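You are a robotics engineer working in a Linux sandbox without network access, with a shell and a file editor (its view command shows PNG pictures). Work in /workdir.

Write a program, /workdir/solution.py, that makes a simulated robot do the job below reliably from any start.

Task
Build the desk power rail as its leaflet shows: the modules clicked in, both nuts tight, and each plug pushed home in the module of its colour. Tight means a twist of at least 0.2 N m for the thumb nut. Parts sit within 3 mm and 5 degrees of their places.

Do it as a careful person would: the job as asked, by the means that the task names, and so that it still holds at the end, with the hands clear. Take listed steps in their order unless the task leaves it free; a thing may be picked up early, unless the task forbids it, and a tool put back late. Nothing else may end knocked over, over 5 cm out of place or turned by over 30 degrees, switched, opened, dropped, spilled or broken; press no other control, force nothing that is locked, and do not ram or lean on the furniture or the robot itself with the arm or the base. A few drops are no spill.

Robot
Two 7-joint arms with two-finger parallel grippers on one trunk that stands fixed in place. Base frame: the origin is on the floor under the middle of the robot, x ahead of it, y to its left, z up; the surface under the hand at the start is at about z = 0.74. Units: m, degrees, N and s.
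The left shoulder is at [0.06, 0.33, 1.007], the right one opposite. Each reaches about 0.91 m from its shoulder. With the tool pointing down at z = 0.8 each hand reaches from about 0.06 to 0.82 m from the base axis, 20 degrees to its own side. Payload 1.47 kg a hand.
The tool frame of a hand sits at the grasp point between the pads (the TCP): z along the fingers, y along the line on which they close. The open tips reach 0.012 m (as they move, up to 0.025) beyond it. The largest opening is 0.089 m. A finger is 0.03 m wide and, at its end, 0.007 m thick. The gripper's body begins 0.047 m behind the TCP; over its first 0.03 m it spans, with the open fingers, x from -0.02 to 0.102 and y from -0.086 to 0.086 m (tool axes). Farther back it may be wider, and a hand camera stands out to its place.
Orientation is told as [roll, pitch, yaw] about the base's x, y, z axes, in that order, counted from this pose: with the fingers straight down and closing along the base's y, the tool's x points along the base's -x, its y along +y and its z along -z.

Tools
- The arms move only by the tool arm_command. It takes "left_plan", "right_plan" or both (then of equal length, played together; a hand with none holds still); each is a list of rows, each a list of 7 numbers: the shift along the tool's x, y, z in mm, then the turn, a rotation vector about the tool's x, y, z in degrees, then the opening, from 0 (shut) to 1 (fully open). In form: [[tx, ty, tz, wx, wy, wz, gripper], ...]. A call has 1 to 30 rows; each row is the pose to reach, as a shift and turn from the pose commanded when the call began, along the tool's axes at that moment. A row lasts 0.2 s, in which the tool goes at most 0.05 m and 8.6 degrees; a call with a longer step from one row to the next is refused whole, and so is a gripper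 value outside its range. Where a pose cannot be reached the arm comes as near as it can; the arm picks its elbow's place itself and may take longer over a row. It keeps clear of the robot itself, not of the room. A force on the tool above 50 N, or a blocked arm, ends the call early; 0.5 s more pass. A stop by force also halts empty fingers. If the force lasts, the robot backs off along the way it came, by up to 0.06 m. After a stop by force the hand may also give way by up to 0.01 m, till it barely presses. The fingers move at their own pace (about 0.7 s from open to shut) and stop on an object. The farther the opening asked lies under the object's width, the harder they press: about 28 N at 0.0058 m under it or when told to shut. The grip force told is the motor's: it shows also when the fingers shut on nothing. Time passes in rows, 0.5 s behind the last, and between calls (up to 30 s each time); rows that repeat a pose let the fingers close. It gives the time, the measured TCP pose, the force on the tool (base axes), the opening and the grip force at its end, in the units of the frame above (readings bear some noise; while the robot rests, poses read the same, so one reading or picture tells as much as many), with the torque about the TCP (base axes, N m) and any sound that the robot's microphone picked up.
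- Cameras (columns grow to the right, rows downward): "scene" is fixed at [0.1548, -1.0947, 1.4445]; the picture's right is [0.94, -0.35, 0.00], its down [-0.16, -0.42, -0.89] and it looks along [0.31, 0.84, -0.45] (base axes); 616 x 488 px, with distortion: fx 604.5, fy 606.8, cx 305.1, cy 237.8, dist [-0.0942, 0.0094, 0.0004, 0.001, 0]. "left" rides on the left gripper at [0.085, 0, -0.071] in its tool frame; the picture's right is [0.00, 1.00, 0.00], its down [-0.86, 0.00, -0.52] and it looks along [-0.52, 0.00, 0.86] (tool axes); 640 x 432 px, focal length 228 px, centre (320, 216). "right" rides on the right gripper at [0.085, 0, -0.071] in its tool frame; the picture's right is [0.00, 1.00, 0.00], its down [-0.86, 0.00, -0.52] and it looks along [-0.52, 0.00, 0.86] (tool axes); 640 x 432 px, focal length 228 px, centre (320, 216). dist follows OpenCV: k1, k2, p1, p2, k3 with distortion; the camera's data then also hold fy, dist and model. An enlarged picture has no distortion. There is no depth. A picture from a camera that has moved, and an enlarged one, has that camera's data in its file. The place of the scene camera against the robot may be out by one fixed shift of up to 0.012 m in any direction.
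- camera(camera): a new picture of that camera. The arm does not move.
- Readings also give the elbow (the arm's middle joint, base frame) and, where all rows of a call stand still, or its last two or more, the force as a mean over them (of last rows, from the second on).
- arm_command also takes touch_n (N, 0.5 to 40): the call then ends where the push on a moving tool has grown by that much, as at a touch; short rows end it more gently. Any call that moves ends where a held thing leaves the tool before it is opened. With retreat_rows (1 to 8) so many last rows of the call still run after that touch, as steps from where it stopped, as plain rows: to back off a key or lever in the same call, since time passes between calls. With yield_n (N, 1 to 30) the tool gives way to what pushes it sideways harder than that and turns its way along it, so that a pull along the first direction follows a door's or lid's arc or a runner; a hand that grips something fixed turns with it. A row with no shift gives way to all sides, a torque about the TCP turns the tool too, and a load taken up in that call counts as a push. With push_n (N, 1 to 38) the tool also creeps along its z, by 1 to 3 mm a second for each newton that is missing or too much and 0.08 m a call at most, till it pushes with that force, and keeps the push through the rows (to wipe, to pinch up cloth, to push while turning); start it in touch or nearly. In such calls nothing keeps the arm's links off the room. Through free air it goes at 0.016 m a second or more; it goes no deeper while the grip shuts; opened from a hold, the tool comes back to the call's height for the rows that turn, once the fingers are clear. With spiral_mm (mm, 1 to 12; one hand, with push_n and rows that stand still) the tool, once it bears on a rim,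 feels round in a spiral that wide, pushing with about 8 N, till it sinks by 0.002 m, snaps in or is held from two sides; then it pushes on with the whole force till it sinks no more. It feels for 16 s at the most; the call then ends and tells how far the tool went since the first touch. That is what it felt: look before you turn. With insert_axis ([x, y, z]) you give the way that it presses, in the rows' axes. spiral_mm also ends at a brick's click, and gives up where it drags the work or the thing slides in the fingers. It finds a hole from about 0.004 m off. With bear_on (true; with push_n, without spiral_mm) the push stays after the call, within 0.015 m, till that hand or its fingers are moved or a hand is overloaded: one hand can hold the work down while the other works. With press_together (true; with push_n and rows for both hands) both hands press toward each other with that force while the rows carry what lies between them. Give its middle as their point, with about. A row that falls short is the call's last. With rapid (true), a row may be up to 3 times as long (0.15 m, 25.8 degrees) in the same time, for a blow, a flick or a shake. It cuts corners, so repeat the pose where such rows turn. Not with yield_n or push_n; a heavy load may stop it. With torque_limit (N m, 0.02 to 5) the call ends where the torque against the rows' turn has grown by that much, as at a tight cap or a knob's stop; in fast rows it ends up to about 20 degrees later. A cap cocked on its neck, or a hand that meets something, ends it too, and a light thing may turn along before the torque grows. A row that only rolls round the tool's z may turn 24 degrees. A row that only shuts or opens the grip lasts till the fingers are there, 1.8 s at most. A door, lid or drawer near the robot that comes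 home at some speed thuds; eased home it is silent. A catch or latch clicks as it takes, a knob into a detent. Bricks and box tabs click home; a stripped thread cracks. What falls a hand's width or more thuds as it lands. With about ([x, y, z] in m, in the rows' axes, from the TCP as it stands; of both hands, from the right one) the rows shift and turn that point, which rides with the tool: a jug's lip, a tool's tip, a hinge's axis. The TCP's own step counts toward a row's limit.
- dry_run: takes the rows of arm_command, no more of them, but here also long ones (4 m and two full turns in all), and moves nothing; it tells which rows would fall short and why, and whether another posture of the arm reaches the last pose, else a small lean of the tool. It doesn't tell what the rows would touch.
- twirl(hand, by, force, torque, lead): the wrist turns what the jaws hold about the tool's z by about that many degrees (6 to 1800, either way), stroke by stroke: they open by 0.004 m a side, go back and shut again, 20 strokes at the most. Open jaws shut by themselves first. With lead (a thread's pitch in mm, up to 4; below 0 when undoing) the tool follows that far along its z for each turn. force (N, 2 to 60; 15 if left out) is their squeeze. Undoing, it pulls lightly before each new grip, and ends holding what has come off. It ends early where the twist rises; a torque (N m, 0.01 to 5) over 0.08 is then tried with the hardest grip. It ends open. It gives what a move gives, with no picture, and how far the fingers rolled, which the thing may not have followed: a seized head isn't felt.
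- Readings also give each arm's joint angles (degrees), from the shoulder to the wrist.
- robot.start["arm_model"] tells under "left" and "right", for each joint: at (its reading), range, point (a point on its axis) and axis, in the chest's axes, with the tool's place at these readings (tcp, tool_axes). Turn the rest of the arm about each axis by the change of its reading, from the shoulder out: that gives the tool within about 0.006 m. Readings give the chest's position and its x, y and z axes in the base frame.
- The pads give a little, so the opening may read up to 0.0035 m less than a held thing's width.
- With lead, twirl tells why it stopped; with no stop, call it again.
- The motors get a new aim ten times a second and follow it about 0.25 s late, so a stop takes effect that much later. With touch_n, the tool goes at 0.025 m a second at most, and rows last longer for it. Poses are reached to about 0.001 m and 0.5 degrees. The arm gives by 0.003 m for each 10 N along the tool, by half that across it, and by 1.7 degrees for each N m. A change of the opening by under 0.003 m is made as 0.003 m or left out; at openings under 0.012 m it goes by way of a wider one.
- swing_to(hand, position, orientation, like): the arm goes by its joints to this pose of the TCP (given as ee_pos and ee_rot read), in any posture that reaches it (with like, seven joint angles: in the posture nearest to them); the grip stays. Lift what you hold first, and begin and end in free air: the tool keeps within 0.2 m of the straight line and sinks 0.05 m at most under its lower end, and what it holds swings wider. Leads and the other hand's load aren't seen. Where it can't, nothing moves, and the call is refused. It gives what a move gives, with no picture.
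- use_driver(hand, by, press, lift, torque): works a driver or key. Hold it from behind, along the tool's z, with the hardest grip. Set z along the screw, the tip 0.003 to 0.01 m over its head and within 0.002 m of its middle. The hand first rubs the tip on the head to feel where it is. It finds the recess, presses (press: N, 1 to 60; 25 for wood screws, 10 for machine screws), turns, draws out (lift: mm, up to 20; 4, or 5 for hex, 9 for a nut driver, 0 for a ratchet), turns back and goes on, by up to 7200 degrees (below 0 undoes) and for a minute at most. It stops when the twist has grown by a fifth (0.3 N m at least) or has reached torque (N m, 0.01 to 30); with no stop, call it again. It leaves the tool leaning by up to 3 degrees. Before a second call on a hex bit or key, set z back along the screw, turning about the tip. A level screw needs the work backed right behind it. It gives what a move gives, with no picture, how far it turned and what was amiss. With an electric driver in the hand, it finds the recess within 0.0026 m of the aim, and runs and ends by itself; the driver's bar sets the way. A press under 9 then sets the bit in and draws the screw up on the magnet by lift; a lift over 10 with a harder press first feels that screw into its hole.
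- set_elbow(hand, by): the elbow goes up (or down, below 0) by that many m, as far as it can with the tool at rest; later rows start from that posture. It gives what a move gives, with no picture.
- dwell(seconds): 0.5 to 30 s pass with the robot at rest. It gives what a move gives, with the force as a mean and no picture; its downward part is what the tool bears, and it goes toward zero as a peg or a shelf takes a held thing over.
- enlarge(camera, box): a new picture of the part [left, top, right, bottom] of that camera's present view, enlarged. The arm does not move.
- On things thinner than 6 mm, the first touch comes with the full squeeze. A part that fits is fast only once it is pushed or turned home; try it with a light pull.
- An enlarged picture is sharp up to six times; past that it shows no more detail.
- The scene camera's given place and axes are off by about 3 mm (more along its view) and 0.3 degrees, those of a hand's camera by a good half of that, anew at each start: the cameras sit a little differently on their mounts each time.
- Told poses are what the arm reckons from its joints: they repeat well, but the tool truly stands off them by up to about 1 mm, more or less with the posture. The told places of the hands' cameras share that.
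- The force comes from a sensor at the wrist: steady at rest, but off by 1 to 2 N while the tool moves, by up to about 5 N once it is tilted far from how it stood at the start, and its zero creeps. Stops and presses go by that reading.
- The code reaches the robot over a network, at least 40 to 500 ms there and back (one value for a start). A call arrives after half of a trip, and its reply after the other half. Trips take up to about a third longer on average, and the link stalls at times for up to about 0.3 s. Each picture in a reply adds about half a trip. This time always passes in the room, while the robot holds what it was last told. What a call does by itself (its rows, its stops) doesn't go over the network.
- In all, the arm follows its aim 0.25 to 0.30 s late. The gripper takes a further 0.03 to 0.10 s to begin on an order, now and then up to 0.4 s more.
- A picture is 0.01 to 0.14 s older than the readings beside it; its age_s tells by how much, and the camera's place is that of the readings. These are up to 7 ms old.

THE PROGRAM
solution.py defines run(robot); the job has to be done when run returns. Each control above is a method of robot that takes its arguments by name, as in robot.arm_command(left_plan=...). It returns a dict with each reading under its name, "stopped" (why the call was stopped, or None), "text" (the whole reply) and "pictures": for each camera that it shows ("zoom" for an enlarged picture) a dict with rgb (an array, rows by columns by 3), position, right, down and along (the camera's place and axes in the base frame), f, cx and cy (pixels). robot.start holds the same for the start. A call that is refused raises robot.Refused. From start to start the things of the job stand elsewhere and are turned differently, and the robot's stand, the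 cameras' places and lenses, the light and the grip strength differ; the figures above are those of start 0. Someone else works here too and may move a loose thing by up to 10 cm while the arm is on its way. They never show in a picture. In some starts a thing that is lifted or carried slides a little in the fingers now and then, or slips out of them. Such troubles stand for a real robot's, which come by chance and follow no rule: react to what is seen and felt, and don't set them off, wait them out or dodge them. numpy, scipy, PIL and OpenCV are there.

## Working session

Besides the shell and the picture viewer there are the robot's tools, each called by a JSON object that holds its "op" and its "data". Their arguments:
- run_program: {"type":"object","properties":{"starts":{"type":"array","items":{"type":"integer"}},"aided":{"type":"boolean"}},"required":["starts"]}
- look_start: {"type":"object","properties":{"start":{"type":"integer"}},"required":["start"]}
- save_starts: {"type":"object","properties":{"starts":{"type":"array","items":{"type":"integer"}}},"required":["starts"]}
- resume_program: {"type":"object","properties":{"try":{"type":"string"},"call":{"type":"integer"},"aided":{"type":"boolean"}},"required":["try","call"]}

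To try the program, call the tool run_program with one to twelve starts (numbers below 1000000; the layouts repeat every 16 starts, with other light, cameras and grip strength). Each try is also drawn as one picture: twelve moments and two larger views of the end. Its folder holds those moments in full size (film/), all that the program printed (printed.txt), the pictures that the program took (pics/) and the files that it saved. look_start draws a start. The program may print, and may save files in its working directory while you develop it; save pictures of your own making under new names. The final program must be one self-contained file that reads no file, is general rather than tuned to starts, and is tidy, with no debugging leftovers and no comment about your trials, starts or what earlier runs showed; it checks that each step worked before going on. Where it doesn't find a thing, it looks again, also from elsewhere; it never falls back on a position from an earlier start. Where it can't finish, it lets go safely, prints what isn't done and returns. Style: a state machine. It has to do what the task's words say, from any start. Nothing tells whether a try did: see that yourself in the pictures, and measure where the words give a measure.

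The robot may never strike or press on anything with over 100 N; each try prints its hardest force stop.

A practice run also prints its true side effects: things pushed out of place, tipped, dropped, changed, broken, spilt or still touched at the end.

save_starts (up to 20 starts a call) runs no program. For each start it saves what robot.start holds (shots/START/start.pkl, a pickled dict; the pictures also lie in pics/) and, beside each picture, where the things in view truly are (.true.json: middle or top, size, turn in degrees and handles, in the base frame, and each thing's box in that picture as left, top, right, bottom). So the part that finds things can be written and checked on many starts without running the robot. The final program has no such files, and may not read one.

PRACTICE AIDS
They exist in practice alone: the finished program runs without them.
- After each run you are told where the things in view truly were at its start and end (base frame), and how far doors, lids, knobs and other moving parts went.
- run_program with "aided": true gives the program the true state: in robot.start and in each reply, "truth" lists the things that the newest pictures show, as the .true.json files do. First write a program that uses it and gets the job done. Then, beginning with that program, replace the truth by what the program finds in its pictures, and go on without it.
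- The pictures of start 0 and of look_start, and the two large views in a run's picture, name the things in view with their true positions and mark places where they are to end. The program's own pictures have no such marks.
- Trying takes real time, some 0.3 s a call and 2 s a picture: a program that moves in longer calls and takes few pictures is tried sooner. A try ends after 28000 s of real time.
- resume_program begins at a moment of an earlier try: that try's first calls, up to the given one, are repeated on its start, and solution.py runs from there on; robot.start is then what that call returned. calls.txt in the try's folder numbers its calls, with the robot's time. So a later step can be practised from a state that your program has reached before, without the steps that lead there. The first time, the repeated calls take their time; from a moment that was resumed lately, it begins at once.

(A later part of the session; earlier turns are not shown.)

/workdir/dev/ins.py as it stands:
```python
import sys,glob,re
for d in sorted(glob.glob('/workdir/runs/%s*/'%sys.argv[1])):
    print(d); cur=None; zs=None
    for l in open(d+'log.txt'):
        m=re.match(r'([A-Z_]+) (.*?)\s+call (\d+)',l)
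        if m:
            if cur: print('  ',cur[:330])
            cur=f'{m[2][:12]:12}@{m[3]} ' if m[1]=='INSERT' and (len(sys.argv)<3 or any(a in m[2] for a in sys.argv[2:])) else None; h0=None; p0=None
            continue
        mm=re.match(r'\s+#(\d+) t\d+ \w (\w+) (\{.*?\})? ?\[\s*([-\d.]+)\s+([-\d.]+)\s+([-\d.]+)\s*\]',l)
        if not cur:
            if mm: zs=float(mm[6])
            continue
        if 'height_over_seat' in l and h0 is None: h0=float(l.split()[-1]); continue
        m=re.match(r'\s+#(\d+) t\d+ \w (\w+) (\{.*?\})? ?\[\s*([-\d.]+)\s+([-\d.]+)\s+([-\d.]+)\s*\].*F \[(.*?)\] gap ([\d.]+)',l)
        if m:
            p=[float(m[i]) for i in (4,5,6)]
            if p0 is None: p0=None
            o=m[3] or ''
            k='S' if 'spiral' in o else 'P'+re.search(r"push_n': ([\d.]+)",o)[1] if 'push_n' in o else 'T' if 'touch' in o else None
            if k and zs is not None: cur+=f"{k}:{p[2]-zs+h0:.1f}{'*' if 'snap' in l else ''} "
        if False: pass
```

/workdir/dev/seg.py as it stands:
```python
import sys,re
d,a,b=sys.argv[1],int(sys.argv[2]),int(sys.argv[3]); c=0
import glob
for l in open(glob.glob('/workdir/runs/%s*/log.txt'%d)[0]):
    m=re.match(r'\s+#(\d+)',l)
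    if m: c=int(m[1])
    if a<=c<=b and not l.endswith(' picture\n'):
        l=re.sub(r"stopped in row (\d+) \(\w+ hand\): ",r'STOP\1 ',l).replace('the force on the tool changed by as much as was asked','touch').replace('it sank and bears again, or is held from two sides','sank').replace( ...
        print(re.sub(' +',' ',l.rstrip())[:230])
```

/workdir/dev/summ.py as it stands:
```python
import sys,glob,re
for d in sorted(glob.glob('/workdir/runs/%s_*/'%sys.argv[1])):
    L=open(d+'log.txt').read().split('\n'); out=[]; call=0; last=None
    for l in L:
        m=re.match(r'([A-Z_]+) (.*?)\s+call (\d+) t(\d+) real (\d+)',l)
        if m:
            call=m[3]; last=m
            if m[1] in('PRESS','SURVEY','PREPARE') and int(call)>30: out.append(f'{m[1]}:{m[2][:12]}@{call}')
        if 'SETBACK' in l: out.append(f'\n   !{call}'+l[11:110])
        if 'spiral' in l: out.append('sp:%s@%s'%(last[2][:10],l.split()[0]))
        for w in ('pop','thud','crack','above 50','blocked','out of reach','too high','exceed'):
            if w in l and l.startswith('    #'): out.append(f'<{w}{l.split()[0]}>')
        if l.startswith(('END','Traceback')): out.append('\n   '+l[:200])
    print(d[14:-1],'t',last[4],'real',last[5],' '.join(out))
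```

{"op": "run_program", "data": {"starts": [35,36,38,39,40,41,42,43,44,45,46,47], "aided": true}}

```text
start 35: the program ran to its end; ended at 1971 s after 818 calls; force stops 0; side effects: none; picture: runs/014_start35/film.png
truly, at the start (base frame, m): end block middle [0.751, -0.136, 0.769], turned 144.0 degrees; end block middle [0.737, -0.013, 0.769], turned 70.0 degrees; rail fascia middle [0.625, 0.065, 0.763], turned -90.0 degrees; switch module middle [0.485, 0.408, 0.774], turned 89.0 degrees; white socket module middle [0.68, 0.425, 0.772], turned -104.0 degrees; white socket module middle [0.611, 0.31, 0.772], turned -34.0 degrees; red socket module middle [0.7, 0.133, 0.772], turned -56.0 degrees; blank module middle [0.59, -0.246, 0.769], turned -152.0 degrees; usb module middle [0.659, -0.303, 0.769], turned 31.0 degrees; phone module middle [0.751, -0.338, 0.763], turned -90.0 degrees; network module middle [0.51, -0.19, 0.772], turned -90.0 degrees; audio module middle [0.6, -0.19, 0.772], turned -90.0 degrees; video module middle [0.488, -0.315, 0.769], turned -98.0 degrees; thumb nut middle [0.651, -0.205, 0.765], turned 180.0 degrees; thumb nut middle [0.746, -0.228, 0.765], turned 135.0 degrees; red charger middle [0.71, 0.365, 0.787], turned -90.0 degrees
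truly, at the end (base frame, m): end block middle [0.532, -0.116, 0.774], turned -90.0 degrees; rail fascia middle [0.531, 0.065, 0.782], turned -90.0 degrees; white socket module middle [0.531, 0.156, 0.777], turned 90.0 degrees; white socket module middle [0.531, 0.11, 0.777], turned -90.0 degrees; red socket module middle [0.531, 0.064, 0.777], turned -90.0 degrees; blank module middle [0.531, 0.029, 0.777], turned 90.0 degrees; usb module middle [0.531, 0.006, 0.777], turned -90.0 degrees; phone module middle [0.531, -0.017, 0.777], turned -90.0 degrees; network module middle [0.531, -0.039, 0.777], turned -90.0 degrees; audio module middle [0.531, -0.061, 0.777], turned -90.0 degrees; video module middle [0.531, -0.085, 0.777], turned -90.0 degrees; thumb nut middle [0.532, -0.116, 0.795], turned -105.0 degrees; orange usb stick middle [0.532, 0.007, 0.8], turned -90.0 degrees; blue network tester middle [0.532, -0.039, 0.799], turned -90.0 degrees; purple video stick middle [0.532, -0.084, 0.807], turned -90.0 degrees; table bin middle [0.535, -0.565, 0.783], turned 90.0 degrees
The power rail is built.

start 36: the program ran to its end; ended at 1959 s after 804 calls; force stops 0; side effects: none; picture: runs/014_start36/film.png
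truly, at the start (base frame, m): end block middle [0.749, -0.14, 0.769], turned 14.0 degrees; end block middle [0.705, -0.245, 0.769], turned -90.0 degrees; rail fascia middle [0.625, -0.035, 0.763], turned -90.0 degrees; switch module middle [0.628, 0.242, 0.774], turned -118.0 degrees; white socket module middle [0.43, 0.192, 0.762], turned 79.0 degrees; white socket module middle [0.574, 0.354, 0.772], turned -12.0 degrees; red socket module middle [0.7, 0.041, 0.772], turned -72.0 degrees; blank module middle [0.463, -0.34, 0.769], turned 179.0 degrees; usb module middle [0.683, -0.335, 0.769], turned 39.0 degrees; phone module middle [0.736, -0.405, 0.769], turned -36.0 degrees; network module middle [0.6, -0.442, 0.751], turned -97.0 degrees; audio module middle [0.573, -0.356, 0.769], turned -70.0 degrees; video module middle [0.456, -0.399, 0.769], turned 171.0 degrees; thumb nut middle [0.733, -0.348, 0.765], turned 5.0 degrees; thumb nut middle [0.761, -0.23, 0.765], turned -1.0 degrees; red charger middle [0.71, 0.265, 0.787], turned -90.0 degrees
truly, at the end (base frame, m): end block middle [0.531, 0.146, 0.774], turned -90.0 degrees; end block middle [0.53, -0.216, 0.774], turned 90.0 degrees; rail fascia middle [0.53, -0.036, 0.782], turned -90.0 degrees; switch module middle [0.531, 0.102, 0.779], turned -90.0 degrees; white socket module middle [0.531, 0.01, 0.777], turned -90.0 degrees; white socket module middle [0.531, 0.056, 0.777], turned 90.0 degrees; red socket module middle [0.531, -0.036, 0.777], turned -90.0 degrees; blank module middle [0.53, -0.071, 0.777], turned 90.0 degrees; usb module middle [0.53, -0.094, 0.777], turned -90.0 degrees; phone module middle [0.53, -0.117, 0.777], turned -90.0 degrees; network module middle [0.53,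 -0.139, 0.777], turned -90.0 degrees; audio module middle [0.53, -0.163, 0.777], turned -90.0 degrees; video module middle [0.53, -0.186, 0.777], turned -90.0 degrees; thumb nut middle [0.53, -0.217, 0.795], turned 127.0 degrees; thumb nut middle [0.531, 0.145, 0.795], turned -44.0 degrees; red charger middle [0.531, -0.036, 0.8], turned -90.0 degrees
The power rail is built.

start 38: the program ran to its end; ended at 2184 s after 810 calls; force stops 0; side effects: none; picture: runs/014_start38/film.png
truly, at the start (base frame, m): end block middle [0.743, -0.209, 0.769], turned 166.0 degrees; end block middle [0.707, -0.28, 0.769], turned -11.0 degrees; rail fascia middle [0.61, -0.111, 0.763], turned -87.0 degrees; switch module middle [0.52, 0.227, 0.774], turned 150.0 degrees; white socket module middle [0.684, 0.336, 0.763], turned -82.0 degrees; white socket module middle [0.458, 0.133, 0.772], turned 19.0 degrees; red socket module middle [0.456, -0.044, 0.772], turned -36.0 degrees; blank module middle [0.508, -0.49, 0.762], turned -90.0 degrees; usb module middle [0.392, -0.331, 0.751], turned 170.0 degrees; phone module middle [0.685, -0.467, 0.769], turned -104.0 degrees; network module middle [0.742, -0.469, 0.769], turned -92.0 degrees; audio module middle [0.746, -0.396, 0.769], turned -33.0 degrees; video module middle [0.444, -0.492, 0.751], turned -150.0 degrees; thumb nut middle [0.567, -0.359, 0.765], turned 93.0 degrees; thumb nut middle [0.616, -0.41, 0.765], turned -2.0 degrees; red charger middle [0.71, 0.215, 0.787], turned -90.0 degrees
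truly, at the end (base frame, m): end block middle [0.532, -0.266, 0.774], turned 90.0 degrees; rail fascia middle [0.531, -0.086, 0.782], turned -90.0 degrees; switch module middle [0.531, 0.052, 0.779], turned -90.0 degrees; white socket module middle [0.532, -0.04, 0.777], turned 90.0 degrees; red socket module middle [0.532, -0.086, 0.777], turned -90.0 degrees; blank module middle [0.532, -0.12, 0.777], turned -90.0 degrees; usb module middle [0.532, -0.144, 0.777], turned -90.0 degrees; phone module middle [0.532, -0.167, 0.777], turned -90.0 degrees; network module middle [0.532, -0.19, 0.777], turned -90.0 degrees; audio module middle [0.532, -0.212, 0.777], turned -90.0 degrees; video module middle [0.532, -0.235, 0.777], turned -90.0 degrees; thumb nut middle [0.532, -0.267, 0.795], turned -161.0 degrees; thumb nut middle [0.531, 0.095, 0.795], turned 102.0 degrees; red charger middle [0.532, -0.086, 0.8], turned -90.0 degrees; orange usb stick middle [0.532, -0.143, 0.8], turned -90.0 degrees; blue network tester middle [0.532, -0.189, 0.8], turned -90.0 degrees
The power rail is built.

start 39: the simulator could not run this start; take another

start 40: the simulator could not run this start; take another

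start 41: the program ran to its end; ended at 2124 s after 821 calls; force stops 0; side effects: none; picture: runs/014_start41/film.png
truly, at the start (base frame, m): end block middle [0.703, -0.028, 0.769], turned -152.0 degrees; end block middle [0.699, -0.176, 0.769], turned -118.0 degrees; rail fascia middle [0.625, -0.035, 0.763], turned -90.0 degrees; switch module middle [0.6, 0.23, 0.774], turned -90.0 degrees; white socket module middle [0.689, 0.331, 0.772], turned 57.0 degrees; white socket module middle [0.431, 0.355, 0.762], turned 79.0 degrees; red socket module middle [0.5, 0.275, 0.772], turned 173.0 degrees; blank module middle [0.596, -0.3, 0.769], turned 92.0 degrees; usb module middle [0.451, -0.435, 0.763], turned -103.0 degrees; phone module middle [0.53, -0.325, 0.769], turned -50.0 degrees; network module middle [0.68, -0.399, 0.769], turned -122.0 degrees; audio module middle [0.428, -0.365, 0.754], turned -178.0 degrees; video module middle [0.655, -0.336, 0.769], turned 30.0 degrees; thumb nut middle [0.755, -0.293, 0.765], turned 114.0 degrees; thumb nut middle [0.737, -0.36, 0.765], turned 81.0 degrees; red charger middle [0.71, 0.265, 0.787], turned -90.0 degrees
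truly, at the end (base frame, m): end block middle [0.532, 0.145, 0.774], turned 90.0 degrees; end block middle [0.532, -0.216, 0.774], turned 90.0 degrees; rail fascia middle [0.531, -0.037, 0.782], turned -90.0 degrees; switch module middle [0.532, 0.102, 0.779], turned 90.0 degrees; white socket module middle [0.532, 0.01, 0.777], turned 90.0 degrees; white socket module middle [0.532, 0.056, 0.777], turned 90.0 degrees; red socket module middle [0.532, -0.036, 0.777], turned -90.0 degrees; blank module middle [0.532, -0.071, 0.777], turned -90.0 degrees; usb module middle [0.532, -0.094, 0.777], turned -90.0 degrees; phone module middle [0.532, -0.117, 0.777], turned -90.0 degrees; network module middle [0.532, -0.14, 0.777], turned -90.0 degrees; audio module middle [0.532, -0.163, 0.777], turned -90.0 degrees; video module middle [0.532, -0.186, 0.777], turned -90.0 degrees; thumb nut middle [0.532, 0.145, 0.795], turned -126.0 degrees; thumb nut middle [0.532, -0.217, 0.795], turned -159.0 degrees; red charger middle [0.532, -0.036, 0.8], turned -90.0 degrees
The power rail is built.

start 42: the simulator could not run this start; take another

start 43: the program ran to its end; ended at 2252 s after 980 calls; force stops 0; side effects: none; picture: runs/014_start43/film.png
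truly, at the start (base frame, m): end block middle [0.751, -0.09, 0.769], turned -166.0 degrees; end block middle [0.705, -0.145, 0.769], turned -90.0 degrees; rail fascia middle [0.625, 0.065, 0.763], turned -90.0 degrees; switch module middle [0.625, 0.302, 0.774], turned -1.0 degrees; white socket module middle [0.469, 0.425, 0.772], turned 38.0 degrees; white socket module middle [0.617, 0.486, 0.763], turned -98.0 degrees; red socket module middle [0.707, 0.136, 0.772], turned 54.0 degrees; blank module middle [0.689, -0.212, 0.769], turned 125.0 degrees; usb module middle [0.535, -0.227, 0.769], turned -41.0 degrees; phone module middle [0.589, -0.311, 0.769], turned -128.0 degrees; network module middle [0.408, -0.277, 0.754], turned -152.0 degrees; audio module middle [0.692, -0.356, 0.754], turned -108.0 degrees; video module middle [0.674, -0.262, 0.769], turned -104.0 degrees; thumb nut middle [0.465, -0.192, 0.765], turned -164.0 degrees; thumb nut middle [0.738, -0.272, 0.765], turned -35.0 degrees; red charger middle [0.71, 0.365, 0.787], turned -90.0 degrees
truly, at the end (base frame, m): end block middle [0.531, -0.116, 0.774], turned -90.0 degrees; rail fascia middle [0.53, 0.064, 0.782], turned -90.0 degrees; switch module middle [0.53, 0.202, 0.779], turned -90.0 degrees; white socket module middle [0.53, 0.11, 0.777], turned -90.0 degrees; white socket module middle [0.53, 0.156, 0.777], turned 90.0 degrees; red socket module middle [0.531, 0.064, 0.777], turned -90.0 degrees; blank module middle [0.531, 0.029, 0.777], turned -90.0 degrees; usb module middle [0.531, 0.006, 0.777], turned -90.0 degrees; phone module middle [0.531, -0.017, 0.777], turned -90.0 degrees; network module middle [0.531, -0.04, 0.777], turned -90.0 degrees; audio module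 middle [0.531, -0.063, 0.777], turned -90.0 degrees; video module middle [0.531, -0.086, 0.777], turned -90.0 degrees; thumb nut middle [0.53, 0.245, 0.795], turned -52.0 degrees; thumb nut middle [0.531, -0.117, 0.795], turned 79.0 degrees; red charger middle [0.531, 0.064, 0.8], turned -90.0 degrees; orange usb stick middle [0.53, 0.02, 0.796], turned 92.0 degrees
Not done (could not take up the leaflet's next step: the usb stick is not to be seen): usb stick, network tester, video stick.

start 44: the simulator could not run this start; take another

start 45: the program ran to its end; ended at 2189 s after 831 calls; force stops 0; side effects: none; picture: runs/014_start45/film.png
truly, at the start (base frame, m): end block middle [0.712, -0.03, 0.769], turned -153.0 degrees; end block middle [0.732, -0.109, 0.769], turned -8.0 degrees; rail fascia middle [0.625, -0.035, 0.763], turned -90.0 degrees; switch module middle [0.433, 0.272, 0.765], turned 170.0 degrees; white socket module middle [0.735, 0.348, 0.772], turned 76.0 degrees; white socket module middle [0.578, 0.205, 0.772], turned -87.0 degrees; red socket module middle [0.456, 0.145, 0.772], turned -9.0 degrees; blank module middle [0.757, -0.37, 0.769], turned -16.0 degrees; usb module middle [0.738, -0.444, 0.761], turned -86.0 degrees; phone module middle [0.586, -0.408, 0.769], turned -69.0 degrees; network module middle [0.461, -0.315, 0.769], turned 160.0 degrees; audio module middle [0.64, -0.32, 0.769], turned 125.0 degrees; video module middle [0.51, -0.447, 0.751], turned 93.0 degrees; thumb nut middle [0.662, -0.418, 0.765], turned -66.0 degrees; thumb nut middle [0.757, -0.195, 0.765], turned -11.0 degrees; red charger middle [0.71, 0.265, 0.787], turned -90.0 degrees
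truly, at the end (base frame, m): end block middle [0.53, 0.146, 0.774], turned 90.0 degrees; end block middle [0.532, -0.216, 0.774], turned 90.0 degrees; rail fascia middle [0.53, -0.036, 0.782], turned -90.0 degrees; switch module middle [0.531, 0.103, 0.779], turned -90.0 degrees; white socket module middle [0.531, 0.056, 0.777], turned 90.0 degrees; white socket module middle [0.531, 0.01, 0.777], turned 90.0 degrees; red socket module middle [0.531, -0.036, 0.777], turned -90.0 degrees; blank module middle [0.531, -0.071, 0.777], turned -90.0 degrees; usb module middle [0.531, -0.093, 0.777], turned -90.0 degrees; phone module middle [0.531, -0.116, 0.777], turned -90.0 degrees; network module middle [0.531, -0.14, 0.777], turned -90.0 degrees; audio module middle [0.531, -0.163, 0.777], turned -90.0 degrees; video module middle [0.531, -0.185, 0.777], turned -90.0 degrees; thumb nut middle [0.532, -0.217, 0.795], turned 50.0 degrees; thumb nut middle [0.53, 0.145, 0.795], turned 96.0 degrees; red charger middle [0.532, -0.036, 0.8], turned -90.0 degrees
The power rail is built.

start 46: the simulator could not run this start; take another

start 47: the program ran to its end; ended at 2573 s after 965 calls; force stops 0; side effects: none; picture: runs/014_start47/film.png
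truly, at the start (base frame, m): end block middle [0.741, -0.015, 0.769], turned -158.0 degrees; end block middle [0.746, 0.053, 0.769], turned 53.0 degrees; rail fascia middle [0.625, 0.065, 0.763], turned -90.0 degrees; switch module middle [0.614, 0.492, 0.764], turned -89.0 degrees; white socket module middle [0.474, 0.431, 0.772], turned 161.0 degrees; white socket module middle [0.515, 0.347, 0.772], turned -92.0 degrees; red socket module middle [0.691, 0.141, 0.772], turned 98.0 degrees; blank module middle [0.428, -0.242, 0.751], turned -33.0 degrees; usb module middle [0.6, -0.245, 0.772], turned -90.0 degrees; phone module middle [0.765, -0.307, 0.769], turned -73.0 degrees; network module middle [0.53, -0.22, 0.769], turned 143.0 degrees; audio module middle [0.657, -0.225, 0.769], turned 18.0 degrees; video module middle [0.51, -0.3, 0.772], turned -90.0 degrees; thumb nut middle [0.585, -0.302, 0.765], turned -130.0 degrees; thumb nut middle [0.667, -0.304, 0.765], turned -51.0 degrees; red charger middle [0.71, 0.365, 0.787], turned -90.0 degrees
truly, at the end (base frame, m): end block middle [0.531, -0.116, 0.774], turned -90.0 degrees; end block middle [0.53, 0.245, 0.774], turned 90.0 degrees; rail fascia middle [0.53, 0.063, 0.782], turned -90.0 degrees; switch module middle [0.53, 0.202, 0.779], turned 90.0 degrees; white socket module middle [0.53, 0.156, 0.777], turned -90.0 degrees; white socket module middle [0.53, 0.11, 0.777], turned 90.0 degrees; red socket module middle [0.53, 0.064, 0.777], turned -90.0 degrees; blank module middle [0.531, 0.029, 0.777], turned 90.0 degrees; usb module middle [0.531, 0.007, 0.777], turned -90.0 degrees; phone module middle [0.531, -0.016, 0.777], turned -90.0 degrees; network module middle [0.531, -0.04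, 0.777], turned -90.0 degrees; audio module middle [0.531, -0.063, 0.777], turned -90.0 degrees; video module middle [0.531, -0.085, 0.777], turned -90.0 degrees; thumb nut middle [0.53, 0.245, 0.795], turned -20.0 degrees; thumb nut middle [0.531, -0.117, 0.795], turned 79.0 degrees; red charger middle [0.531, 0.064, 0.8], turned -90.0 degrees
Not done (could not take up the leaflet's next step: the video stick is not to be seen): video stick.
```

```bash
cd /workdir; python3 dev/summ.py 014 | cut -c1-420; ls runs | grep 014
```

```text
014_start35 t 1965 real 4164 
   !104 ALIGN second white socket module the part slipped from the fingers SURVEY:second white@106 
   !133 PICK second white socket module the second white socket module has moved 
   !136 LOCATE second white socket module the second white socket module is not where it was seen SURVEY:second white@142 
   !504 PICK second end block the part slipped from the fingers SURVEY:second end b@511 sp:first thum@#627 sp:usb stick@#743 sp:network te@#774 
   END could not take the part: the part slipped from the fingers []
014_start36 t 1954 real 4128 
   !225 LOCATE usb module the usb module is not where it was seen SURVEY:usb module@231 
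   !281 ALIGN usb module the part or its seat is not to be made out sp:first end @#519 sp:second end@#550 sp:fascia@#584 
   END could not line the part up over its seat: the part or its seat is not to be made out []
014_start38 t 2179 real 4226 <out of reach#441> 
   !439 LOCATE video module a pose was out of reach <out of reach#442> <out of reach#443> <out of reach#444> <out of reach#446> 
   !442 LOCATE video module a pose was out of reach <out of reach#447> <out of reach#448> <out of reach#449> 
   !604 CHOOSE second thumb nut the second thumb nut is not to be seen SURVEY:second thumb@605 sp:usb stick@#714 sp:network te@#751 PRESS:video stick@797 
   END could not take up the leaflet's next step: the second thumb nut is not to be seen []
014_start39 t 1132 real 1967 
   !156 PICK blank module the blank module has moved 
   !159 LOCATE blank module the blank module is not where it was seen SURVEY:blank module@165 sp:first end @#508 sp:second end@#538
014_start40 t 1127 real 2052 
   !403 PICK video module the video module has moved 
   !406 LOCATE video module the video module is not where it was seen SURVEY:video module@412 PRESS:video module@459 
   !459 PRESS video module stopped in row 5 (right hand): the force on the tool passed its limit at 50 N (
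014_start41 t 2119 real 4456 PRESS:first white @93 sp:second end@#523 sp:red charge@#667 PRESS:red charger@683 
   !704 PICK usb stick the usb stick has moved 
   !712 PICK usb stick the usb stick has moved sp:video stic@#793 PRESS:video stick@808 
   END could not take the part: the usb stick has moved []
014_start42 t 1213 real 2000 
   !235 LOCATE usb module the usb module is not where it was seen SURVEY:usb module@244 
   !262 LOCATE usb module the usb module is not where it was seen SURVEY:usb module@268 
   !288 LOCATE usb module the usb module is not where it was seen SURVEY:usb module@294 PRESS:network modu@463
014_start43 t 2247 real 4277 
   !202 PICK blank module the blank module has moved 
   !206 LOCATE blank module the blank module is not where it was seen SURVEY:blank module@212 sp:second end@#616 sp:second thu@#721 SURVEY:usb stick@809 
   !826 CHOOSE usb stick the usb stick is not to be seen SURVEY:usb stick@826 
   !843 CHOOSE usb stick the usb stick is not to be seen SURVEY:usb stick@843 
   !860 CHOOSE usb stick the usb stick is not to be seen SURVEY:usb stick@860 
   !877 CHOOSE usb stick the usb stick is not to be seen SURVEY:usb stick@877 
   !894 CHOOSE usb stick the usb stick is not to be seen SURVEY:usb stick@894 
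   !911 CHOOSE usb stick the usb stick is not to be seen SURVEY:usb stick@911 
   !928 CHOOSE usb stick the usb stick is not to be seen SURVEY:usb stick@928 
   !945 CHOOSE usb stick the usb stick is not to be seen SURVEY:usb stick@945 
   !962 CHOOSE usb stick the usb stick is not to be seen SURVEY:usb stick@962 
   !979 CHOOSE usb stick the usb stick is not to be seen 
   END could not take up the leaflet's next step: the usb stick is not to be seen ['usb stick', 'network tester', 'video stick']
014_start44 t 1022 real 2011 <out of reach#50> 
   !49 ALIGN switch module a pose was out of reach <out of reach#51> <out of reach#53> 
   !52 SET_DOWN switch module a pose was out of reach <out of reach#54> <out of reach#56> 
   !55 SET_DOWN switch module a pose was out of reach <out of reach#57> <out of reach#59> 
   !58 SET_DOWN switch module a pose was out of reach <out of reach#60> <out of reach#62> 
   !61 SET_DOWN switch module a pose was out of reach <out of reach#63> 
   !87 ALIGN switch module the part slipped from the fingers SURVEY:switch modul@89 PRESS:second white@229 PRESS:second white@244 PRESS:second white@287 PRESS:second white@299 PRESS:red socket m@342 PRESS:red socket m@357
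014_start45 t 2184 real 4317 
   !157 PICK blank module the blank module has moved 
   !160 LOCATE blank module the blank module is not where it was seen SURVEY:blank module@166 PRESS:audio module@460 sp:first end @#538 sp:first thum@#636 sp:network te@#782 sp:video stic@#816 
   END could not look closely at the part: the blank module is not where it was seen []
014_start46 t 1118 real 2002 PRESS:second white@196 PRESS:second white@208 PRESS:red socket m@252
014_start47 t 2567 real 4548 sp:first thum@#571 
   !605 ALIGN second thumb nut the part slipped from the fingers SURVEY:second thumb@607 sp:second thu@#645 SURVEY:video stick@787 
   !805 CHOOSE video stick the video stick is not to be seen SURVEY:video stick@805 
   !822 CHOOSE video stick the video stick is not to be seen SURVEY:video stick@822 
   !842 CHOOSE video stick the video stick is not to be seen SURVEY:video stick@842 
   !859 CHOOSE video stick the video stick is not to be seen SURVEY:video stick@859 
   !876 CHOOSE video stick the video stick is not to be seen SURVEY:video stick@876 
   !893 CHOOSE video stick the video stick is not to be seen SURVEY:video stick@893 
   !913 CHOOSE video stick the video stick is not to be seen SURVEY:video stick@913 
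   !930 CHOOSE video stick the video stick is not to be seen SURVEY:video stick@930 
   !947 CHOOSE video stick the video stick is not to be seen SURVEY:video stick@947 
   !964 CHOOSE video stick the video stick is not to be seen 
   END could not take up the leaflet's next step: the video stick is not to be seen ['video stick']
014_start35
014_start36
014_start38
014_start39
014_start40
014_start41
014_start42
014_start43
014_start44
014_start45
014_start46
014_start47
```

```bash
cd /workdir && python3 dev/ins.py 014 module | cut -c1-150 | sed 's/ P8:/ /; s/ P15:/ /'
```

```text
/workdir/runs/014_start35/
   switch modul@54 T:5.8 4.7 4.4 P22:0.6* P2:0.6 
   first white @82 T:5.7 4.7 4.0 P22:-0.1* P2:-0.0 
   second white@175 T:0.6* 0.6 0.6 P22:0.5 P2:0.5 
   red socket m@202 T:9.1 7.6 2.2 P22:1.1* P2:1.1 
   blank module@252 T:4.9 1.4 1.4 P22:1.4 P2:1.4 
   blank module@263 T:5.3 4.0 3.8 P22:0.5* P2:0.5 
   usb module  @309 T:0.4* 0.3 0.3 P22:0.2 P2:0.2 
   phone module@357 T:6.0 4.9 4.4 P22:-0.2* P2:-0.2 
   network modu@384 T:8.4 7.0 4.6 P22:3.3 P28:2.6 P33:-1.8* P2:-1.8 
   audio module@413 T:5.3 4.0 3.5 P22:-0.9* P2:-0.8 
   video module@457 T:9.0 7.5 4.6 P22:3.0 P28:2.8 P33:-1.3* P2:-1.1 
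/workdir/runs/014_start36/
   switch modul@53 T:5.7 0.6* 0.6 P22:0.4 P2:0.4 
   first white @80 T:0.7 0.7* 0.6 P22:0.6 P2:0.6 
   second white@112 T:27.5 12.0 T:7.8 P8:5.5 4.4 P22:-0.0* P2:-0.0 
   red socket m@141 T:5.5 1.1 0.9* P22:0.8 P2:0.8 
   blank module@196 T:1.9 1.8 1.7 P22:0.0* P2:0.0 
   usb module  @275 T:0.7 0.6 0.6 P22:0.5 P2:0.2* 
   phone module@329 T:27.1 11.8 T:4.7 P8:3.7 2.2 P22:-0.6* P2:-0.6 
   network modu@377 T:8.1 7.6 4.8 P22:3.0 P28:-0.5* P2:-0.5 
   audio module@433 T:0.7* 0.7 0.7 P22:0.6 P2:0.6 
   video module@485 T:25.7 12.9 T:9.0 P8:7.8 5.4 P22:3.7 P28:3.4 P33:-2.0* P2:-1.9 
/workdir/runs/014_start38/
   switch modul@54 T:5.7 4.5 -0.5* P22:-0.6 P2:-0.6 
   first white @105 T:5.2 4.7 0.4* P22:0.1 P2:0.1 
   second white@137 T:8.3 7.6 0.0* P22:-0.1 P2:-0.1 
   red socket m@165 T:6.0 4.9 4.6 P22:0.3* P2:0.3 
   blank module@211 T:5.7 4.6 4.0 P22:-0.1* P2:-0.0 
   usb module  @259 T:4.8 4.8 -0.2* P22:-0.3 P2:-0.3 
   phone module@305 T:5.3 5.3 4.4 P22:0.3* P2:0.4 
   network modu@360 T:6.0 5.9 5.3 P22:3.7 P28:-0.4* P2:-0.3 
   audio module@411 T:6.7 5.2 5.0 P22:4.1 P28:-0.9* P2:-0.9 
   video module@468 T:8.9 8.0 5.1 P22:3.5 P28:-0.8* P2:-0.8 
/workdir/runs/014_start39/
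   switch modul@56 T:6.5 5.2 5.0 P22:0.5* P2:0.6 
   first white @83 T:7.8 5.2 4.5 P22:0.4* P2:0.4 
   second white@110 T:5.2 4.2 1.8 P22:0.0* P2:0.1 
   red socket m@139 T:8.0 7.0 4.5 P22:0.4* P2:0.5 
   blank module@217 T:8.9 6.9 0.6* P22:0.6 P2:0.6 
   usb module  @248 T:25.3 9.3 T:8.2 P8:7.6 5.0 P22:4.1 P28:-0.3* P2:-0.2 
   phone module@330 T:6.2 3.4 3.4 P22:-0.7* P2:-0.7 
   network modu@398 T:8.2 7.2 3.7 P22:-1.2* P2:-1.1 
   audio module@443 T:-0.1* -0.1 -0.2 P22:-0.3 P2:-0.3 
   video module@470 T:25.7 8.7 T:7.4 P8:6.9 4.8 P22:3.0 P28:-0.9* P2:-0.8 
/workdir/runs/014_start40/
   switch modul@54 T:6.8 4.9 4.7 P22:0.2* P2:0.3 
   first white @81 T:5.1 4.0 3.9 P22:-0.1* P2:-0.2 
   second white@108 T:9.9 7.2 4.6 P22:0.1* P2:0.1 
   red socket m@136 T:5.5 1.2* 0.9 P22:0.8 P2:0.7 
   blank module@190 T:6.4 4.9 3.8 P22:-0.5* P2:-0.6 
   usb module  @237 T:5.0 4.3 3.5 P22:-0.6* P2:-0.6 
   phone module@288 T:5.4 4.4 3.8 P22:0.0* P2:0.1 
   network modu@334 T:8.6 7.7 4.9 P22:3.6 P28:-1.4* P2:-1.7 
   audio module@387 T:4.0 3.9 3.9 P22:-0.6* P2:-0.6 
   video module@446 T:8.9 7.1 4.8 P22:3.3 P28:1.7 P2:1.6 
/workdir/runs/014_start41/
   switch modul@54 T:9.4 8.0 2.4 P22:0.2* P2:0.3 
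   first white @81 T:2.5 2.4 0.3* P22:0.2 P2:0.3 
   second white@121 T:5.0 1.9 1.6 P22:0.6 P2:0.7 
   second white@132 T:7.7 5.6 3.9 P22:0.4* P2:0.4 
   red socket m@159 T:1.9 1.0 0.9 P22:-0.2* P2:-0.2 
   blank module@211 T:8.9 8.1 5.1 P22:3.9 P28:-2.3* P2:-2.2 
   usb module  @274 T:5.1 -0.1* -0.1 P22:-0.2 P2:-0.2 
   phone module@327 T:1.9 1.8 1.8 P22:1.8 P2:1.8 
   phone module@338 T:5.7 5.4 2.8 P22:1.2* P2:1.2 
   network modu@388 T:8.4 7.2 0.7 P22:0.6* P2:0.6 
   audio module@415 T:0.1* 0.1 0.1 P22:-0.0 P2:0.1 
   video module@460 T:7.9 7.0 4.7 P22:2.9 P28:-1.0* P2:-0.9 
/workdir/runs/014_start42/
   switch modul@56 T:6.0 4.6 3.5 P22:-0.7* P2:-0.7 
   first white @83 T:4.9 4.2 0.7* P22:0.4 P2:0.4 
   second white@111 T:3.7 0.8 0.7 P22:-0.1* P2:0.0 
   red socket m@139 T:7.8 4.7 -0.2* P22:-0.3 P2:-0.3 
   blank module@184 T:5.3 0.1* -0.0 P22:-0.1 P2:-0.1 
   usb module  @336 T:5.3 0.1* 0.1 P22:-0.1 P2:-0.1 
   phone module@399 T:8.0 5.4 0.1* P22:-0.0 P2:0.1 
   network modu@450 T:8.7 7.7 4.9 P22:3.4 P28:1.8 P2:1.5 
   audio module@513 T:4.0 4.0 0.8* P22:0.5 P2:0.5 
/workdir/runs/014_start43/
   switch modul@54 T:6.6 5.3 5.1 P22:0.9* P2:0.9 
   first white @103 T:5.8 0.9* 0.8 P22:0.7 P2:0.7 
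   second white@130 T:8.3 7.7 3.8 P22:0.3* P2:0.3 
   red socket m@157 T:6.2 1.4 1.3 P22:0.7 P2:0.9 
   red socket m@168 T:6.4 5.2 4.3 P22:0.1* P2:0.1 
   blank module@248 T:5.8 0.3* 0.2 P22:0.2 P2:0.2 
   usb module  @304 T:6.4 1.2* 1.1 P22:1.0 P2:1.1 
   phone module@350 T:0.4* 0.4 0.3 P22:0.3 P2:0.3 
   network modu@419 T:5.5 0.1* 0.1 P22:0.1 P2:0.1 
   audio module@489 T:6.2 1.9 1.7 P22:1.7 P2:1.9 
   audio module@500 T:8.5 7.8 4.8 P22:0.3* P2:0.3 
   video module@550 T:8.3 4.8 0.3* P22:0.3 P2:0.3 
/workdir/runs/014_start44/
   switch modul@144 T:7.1 4.7 4.7 P22:4.4 P28:-0.0* P2:0.1 
   first white @176 T:8.2 5.9 0.7* P22:0.6 P2:0.6 
   second white@203 T:0.7 0.7 0.7 P22:0.6 P2:0.6 
   second white@214 T:5.8 5.5 5.3 P22:4.5 P28:4.4 P33:4.1 P38:1.4 P2:1.5 
   second white@275 T:4.9* 4.9 4.9 P22:4.8 P2:4.8 
   red socket m@327 T:4.9 4.8 4.7 P22:4.2 P28:3.9 P33:3.7 P38:1.9 P2:1.9 
   red socket m@387 T:12.6 10.9 P2:10.9 
   red socket m@396 T:12.3 10.5 P2:10.6 
   red socket m@405 T:3.3* 3.3 3.2 P22:3.1 P2:3.0 
/workdir/runs/014_start45/
   switch modul@54 T:5.7 5.2 2.1 P22:0.9* P2:0.9 
   first white @83 T:8.6 4.4 4.4 P22:0.3* P2:0.3 
   second white@111 T:5.3 0.8* 0.7 P22:0.6 P2:0.6 
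   red socket m@141 T:5.7 0.9 0.6* P22:0.5 P2:0.5 
   blank module@218 T:3.6 1.1 1.1 P22:1.1 P2:0.8 
   blank module@229 T:7.2 5.3 3.8 P22:-0.6* P2:-0.6 
   usb module  @300 T:6.0 4.6 3.8 P22:-0.4* P2:-0.4 
   phone module@348 T:5.8 4.9 4.4 P22:3.1 P28:-1.4* P2:-1.4 
   network modu@400 T:5.5 0.2* 0.2 P22:0.2 P2:0.2 
   audio module@446 T:7.5 6.4 4.4 P22:3.1 P28:-2.0 P2:-2.0 
   video module@506 T:8.9 7.9 5.5 P22:4.1 P28:3.8 P33:-0.9* P2:-0.9 
/workdir/runs/014_start46/
   switch modul@101 T:8.3 7.3 5.5 P22:3.7 P28:3.6 P33:-0.8* P2:-0.6 
   first white @134 T:6.0 1.6 1.5 P22:1.5 P2:1.7 
   first white @145 T:5.7 4.4 4.1 P22:-0.3* P2:-0.3 
   second white@172 T:4.9 1.1 1.0 P22:0.1 P2:0.3 
   second white@183 T:9.7 4.7 4.5 P22:4.5 P28:4.2* P2:4.3 
   red socket m@237 T:5.4 5.3 5.3 P22:4.9 P28:4.5 P33:4.2 P38:-1.6 P2:-1.7 
   red socket m@282 T:5.0* 5.0 4.8 P22:4.7 P2:4.7 
   blank module@328 T:9.5 4.2* 4.2 P22:4.1 P2:4.2 
   usb module  @374 T:3.8* 3.8 3.8 P22:3.7 P2:3.7 
   phone module@420 T:8.1 3.8 0.8* P22:0.7 P2:0.8 
   network modu@470 T:1.9* 1.8 1.8 P22:1.8 P2:1.8 
   audio module@497 T:4.9 3.6 3.3 P22:0.0* P2:0.0 
   video module@562 T:2.2 2.2 2.2 P22:1.9* P2:1.9 
/workdir/runs/014_start47/
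   switch modul@80 T:6.6 4.7 3.5 P22:0.8* P2:0.8 
   first white @111 T:6.4 5.3 4.8 P22:0.9* P2:0.9 
   second white@139 T:3.5 1.9 0.4* P22:0.3 P2:0.3 
   red socket m@167 T:5.2 0.7 0.6 P22:0.2 P2:0.1 
   red socket m@178 T:8.9 7.2 0.5* P22:0.2 P2:0.2 
   blank module@229 T:6.6 5.0 3.6 P22:-0.5* P2:-0.4 
   usb module  @259 T:5.3 4.8 3.2 P22:-0.4* P2:-0.4 
   phone module@310 T:8.3 7.4 4.8 P22:-0.5* P2:-0.4 
   network modu@357 T:9.5 7.3 4.8 P22:-0.5* P2:-0.5 
   audio module@403 T:8.1 7.5 4.6 P22:3.7 P28:-0.7* P2:-0.7 
   video module@431 T:9.4 7.8 5.1 P22:3.5 P28:3.2 P33:-1.5* P2:-1.6 
```

```bash
cd /workdir && free -m; cat /sys/fs/cgroup/memory.max /sys/fs/cgroup/memory.peak /sys/fs/cgroup/memory.events 2>/dev/null; ls runs/014_start39 | grep -v pkl; tail -3 runs/014_start39/log.txt | cut -c1-200; du -sh runs/014_start35 runs; df -h /workdir | tail -1
for a in "46 168 192" "44 199 226"; do set -- $a; python3 dev/seg.py 014_start$1 $2 $3 | cut -c1-150 | sed 's/ J \[[^]]*\]//'; done
```

```text
               total        used        free      shared  buff/cache   available
Mem:            3984         371        3589          13         263        3613
Swap:              0           0           0
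log.txt
pics
printed.txt
solution.py
  examine first thumb nut 0.74 [ 547.9 -234.2  764.5] tilt 0
  located [ 547.9 -234.2  764.5] tilt 0 head 0 False
PLAN first thumb nut  call 589 t1132 real 1967
139M	runs/014_start35
2.7G	runs
/dev/vda        252G  4.3G   77G   6% /
 #168 t357 l arm27 [530.4 59.9 846.5] [0.2,-0.1,90.2] F [0.7,-0.3,-1.0] gap 44.7
 held_pose 0.82 shift(tool) [ 0.1 -0. 0.3] r[-0. -0.5 0. ]
 sight_rail 0.78 off [0.6 0.3 0.3] r[ 0. -0. -0.1]
 #170 t359 l arm3 [531. 60. 835.5] [-0.2,0.3,89.8] F [0.3,-0.4,-0.9] gap 44.7
 held_pose 0.83 shift(tool) [-0. 0. 0.1] r[-0. -0. 0.]
 sight_rail 0.74 off [0.8 0.3 0.3] r[-0. 0. -0.2]
 #172 t360 l arm2 [531.1 59.5 831.5] [-0.2,0.3,89.8] F [0.7,-0.4,-1.1] gap 44.7
INSERT second white socket module call 172 t360 real 629
 height_over_seat 31.8
 #173 t362 l arm8 {T: 5} [530. 59.4 804.6] [0.0,0.3,89.8] F [0.4,-1.8,-7.1] gap 44.7 ['STOP8 touch']
 height_over_seat 4.9
 #174 t364 l arm5 {P: 8} [531.3 58.3 800.8] [-0.3,0.5,89.8] F [-5.2,1.1,6.5] gap 44.7
 #175 t366 l arm5 {P: 15} [531.3 58.4 800.7] [-0.3,0.7,89.8] F [-7.1,3.4,15.0] gap 44.7
 height_over_seat 1.0
 #176 t367 l arm5 {P: 22} [531.2 58.9 799.8] [-0.4,1.0,89.8] F [-6.6,4.0,21.2] gap 44.7
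 height_over_seat 0.1
 #177 t369 l arm5 {P: 2} [531.3 58.6 800. ] [-0.2,0.6,89.8] F [-1.2,-0.9,1.7] gap 44.7
 height_over_seat 0.3
 #178 t371 l arm8 [531.5 59.3 845.6] [0.0,0.4,89.8] F [0.4,-0.4,-1.0] gap 44.7
ALIGN second white socket module call 178 t371 real 664
 #179 t372 l arm1 [530.6 60. 847.4] [0.0,0.3,89.8] F [0.2,-0.5,-1.2] gap 44.7
 held_pose 0.82 shift(tool) [-1. -0. -0.3] r[-0.1 1.5 0. ]
 sight_rail 0.54 off [1.3 0.3 0.3] r[-0. -0. -0.2]
 #181 t374 l arm3 [531.1 59.9 834.9] [0.0,-0.7,90.2] F [0.5,-0.4,-0.8] gap 44.7
 held_pose 0.83 shift(tool) [-0.1 -0. 0. ] r[-0. 0.4 0. ]
 sight_rail 0.44 off [1.2 0.5 0.4] r[-0. -0. -0.1]
 #183 t375 l arm2 [532.3 60.7 831.5] [-0.1,-1.4,90.2] F [0.3,-0.6,-0.7] gap 44.7
INSERT second white socket module call 183 t375 real 677
 height_over_seat 32.0
 #184 t377 l arm8 {T: 5} [530.7 60.9 809.2] [0.1,-1.5,90.0] F [0.1,0.0,-6.8] gap 44.7 ['STOP7 touch']
 height_over_seat 9.7
 #185 t378 l arm5 {P: 8} [531.4 60.4 804.2] [-0.2,-1.3,89.9] F [-6.0,4.1,7.0] gap 44.7
 #186 t380 l arm5 {P: 15} [531.4 60.5 804. ] [-0.3,-1.3,89.9] F [-6.6,3.8,14.7] gap 44.7
 height_over_seat 4.5
 #187 t382 l arm5 {P: 22} [531.5 60.4 804. ] [-0.3,-1.3,89.9] F [-7.9,5.7,22.7] gap 44.7
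 height_over_seat 4.5
 #188 t383 l arm5 {P: 28} [531. 60.4 803.7] [-0.6,-1.2,90.0] F [-8.0,4.7,27.3] gap 44.7 ['heard: snap']
 #189 t385 l arm5 {P: 2} [531. 60.4 803.8] [-0.5,-1.3,90.1] F [-1.0,0.1,1.7] gap 44.7
 #190 t386 l arm1 [530.7 60.8 801.9] [-0.2,-1.6,90.0] F [0.2,-0.5,-0.7] gap 52.8
 #191 t388 l arm6 [530.9 60.6 846.8] [-0.2,-1.6,90.0] F [0.9,-0.5,-0.9] gap 52.8
VERIFY second white socket module call 191 t388 real 712
 #192 t392 l arm16 [467.1 -18.3 885.3] [-0.1,15.0,-179.8] F [0.7,-0.1,-0.7] gap 52.8
 #199 t480 l arm23 [530.4 62.7 849. ] [0.2,-0.1,-90.2] F [0.2,-0.3,-0.7] gap 44.9
 held_pose 0.76 shift(tool) [-0.1 -0.1 0.4] r[-0.1 -0.3 0.1]
 sight_rail 0.67 off [ 0.2 -2.2 -0.4] r[ 0. -0. 0.1]
 #201 t482 l arm3 [530.8 60.9 836.9] [0.2,-0.1,-90.2] F [0.1,-0.4,-0.4] gap 44.9
 held_pose 0.78 shift(tool) [-0. -0.1 0.1] r[-0. -0.2 0. ]
 sight_rail 0.68 off [ 0.4 -2.1 0.2] r[0. 0. 0.1]
 #203 t484 l arm2 [530.8 60.6 833.3] [0.0,0.6,-90.3] F [0.0,-0.4,-0.6] gap 44.9
INSERT second white socket module call 203 t484 real 817
 height_over_seat 32.0
 #204 t487 l arm8 {T: 5} [530.5 61.1 802. ] [-0.1,0.6,-90.2] F [-0.8,-0.2,0.4] gap 44.9 ['STOP8 touch']
 height_over_seat 0.7
 #205 t489 l arm5 {P: 8} [530.6 61. 802. ] [-0.1,0.6,-90.2] F [-5.0,3.8,8.1] gap 44.9
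 #206 t491 l arm5 {P: 15} [530.7 61.1 802. ] [0.0,0.5,-90.3] F [-5.7,4.3,15.6] gap 44.9
 height_over_seat 0.7
 #207 t493 l arm5 {P: 22} [530.8 61.1 801.9] [0.1,0.2,-90.3] F [-7.3,5.4,21.9] gap 44.9
 height_over_seat 0.7
 #208 t495 l arm5 {P: 2} [530.8 61.1 801.9] [0.0,0.4,-90.3] F [-0.4,-0.1,0.1] gap 44.9
 height_over_seat 0.6
 #209 t497 l arm8 [530.5 60.7 849.3] [0.0,0.3,-90.0] F [-0.2,-0.4,-0.5] gap 44.9
ALIGN second white socket module call 209 t497 real 859
 #210 t498 l arm1 [530.7 63.2 848.4] [-0.1,0.4,-90.0] F [0.0,-0.4,-0.4] gap 44.9
 held_pose 0.79 shift(tool) [-0.2 -0.1 0.2] r[-0.1 0. 0. ]
 sight_rail 0.52 off [ 1.5 -2.4 0.2] r[-0. 0. -0.]
 #212 t500 l arm3 [531.6 61.2 837.7] [0.0,0.4,-90.0] F [0.1,-0.4,-0.4] gap 44.9
 held_pose 0.80 shift(tool) [-0.1 -0. 0.1] r[-0. -0. 0.]
 sight_rail 0.44 off [-0.6 -1.3 0.1] r[-0. 0. 0.]
 #214 t503 l arm2 [530.3 63.6 833.8] [0.0,0.4,-90.0] F [0.1,-0.4,-0.2] gap 44.9
INSERT second white socket module call 214 t503 real 877
 height_over_seat 32.4
 #215 t505 l arm8 {T: 5} [530.4 63.2 807.2] [0.0,0.3,-90.0] F [0.4,-0.3,0.8] gap 44.9 ['STOP8 touch']
 height_over_seat 5.8
 #216 t507 l arm5 {P: 8} [531.2 62.7 806.9] [-0.2,0.0,-90.1] F [-1.4,0.9,6.9] gap 44.9
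 #217 t509 l arm5 {P: 15} [531.5 62.7 806.7] [-0.2,-0.3,-90.1] F [-3.4,2.7,14.8] gap 44.9
 height_over_seat 5.3
 #218 t511 l arm5 {P: 22} [531.6 63. 805.9] [0.0,-0.3,-90.0] F [-5.4,5.2,20.3] gap 44.9
 height_over_seat 4.5
 #219 t513 l arm5 {P: 28} [531.5 62.9 805.8] [0.2,-0.1,-90.0] F [-7.1,4.0,27.7] gap 44.9
 height_over_seat 4.4
 #220 t515 l arm5 {P: 33} [531.4 62.8 805.5] [0.6,0.0,-90.0] F [-6.7,4.4,32.8] gap 44.9
 height_over_seat 4.1
 #221 t516 l arm5 {P: 38} [531.4 62.5 802.8] [0.6,0.0,-90.0] F [-6.1,2.5,36.6] gap 44.9
 height_over_seat 1.4
 height_over_seat 1.4
 #222 t518 l arm5 {P: 2} [531.7 62.2 802.9] [-0.2,0.5,-90.0] F [0.1,-0.4,0.7] gap 44.9
 #223 t520 l arm1 [531.7 62.2 802.8] [-0.2,0.5,-90.0] F [0.1,-0.3,0.3] gap 52.8
 #224 t522 l arm6 [531.5 62.1 848. ] [-0.2,0.5,-90.0] F [0.3,-0.3,0.0] gap 52.8
VERIFY second white socket module call 224 t522 real 940
 #225 t526 l arm16 [466.5 141.2 886.5] [0.3,15.0,-179.9] F [0.3,-0.4,0.0] gap 52.8
 #226 t528 l arm1 [466.5 141.2 886.5] [0.3,15.0,-179.9] F [0.4,-0.3,0.1] gap 88.8
```

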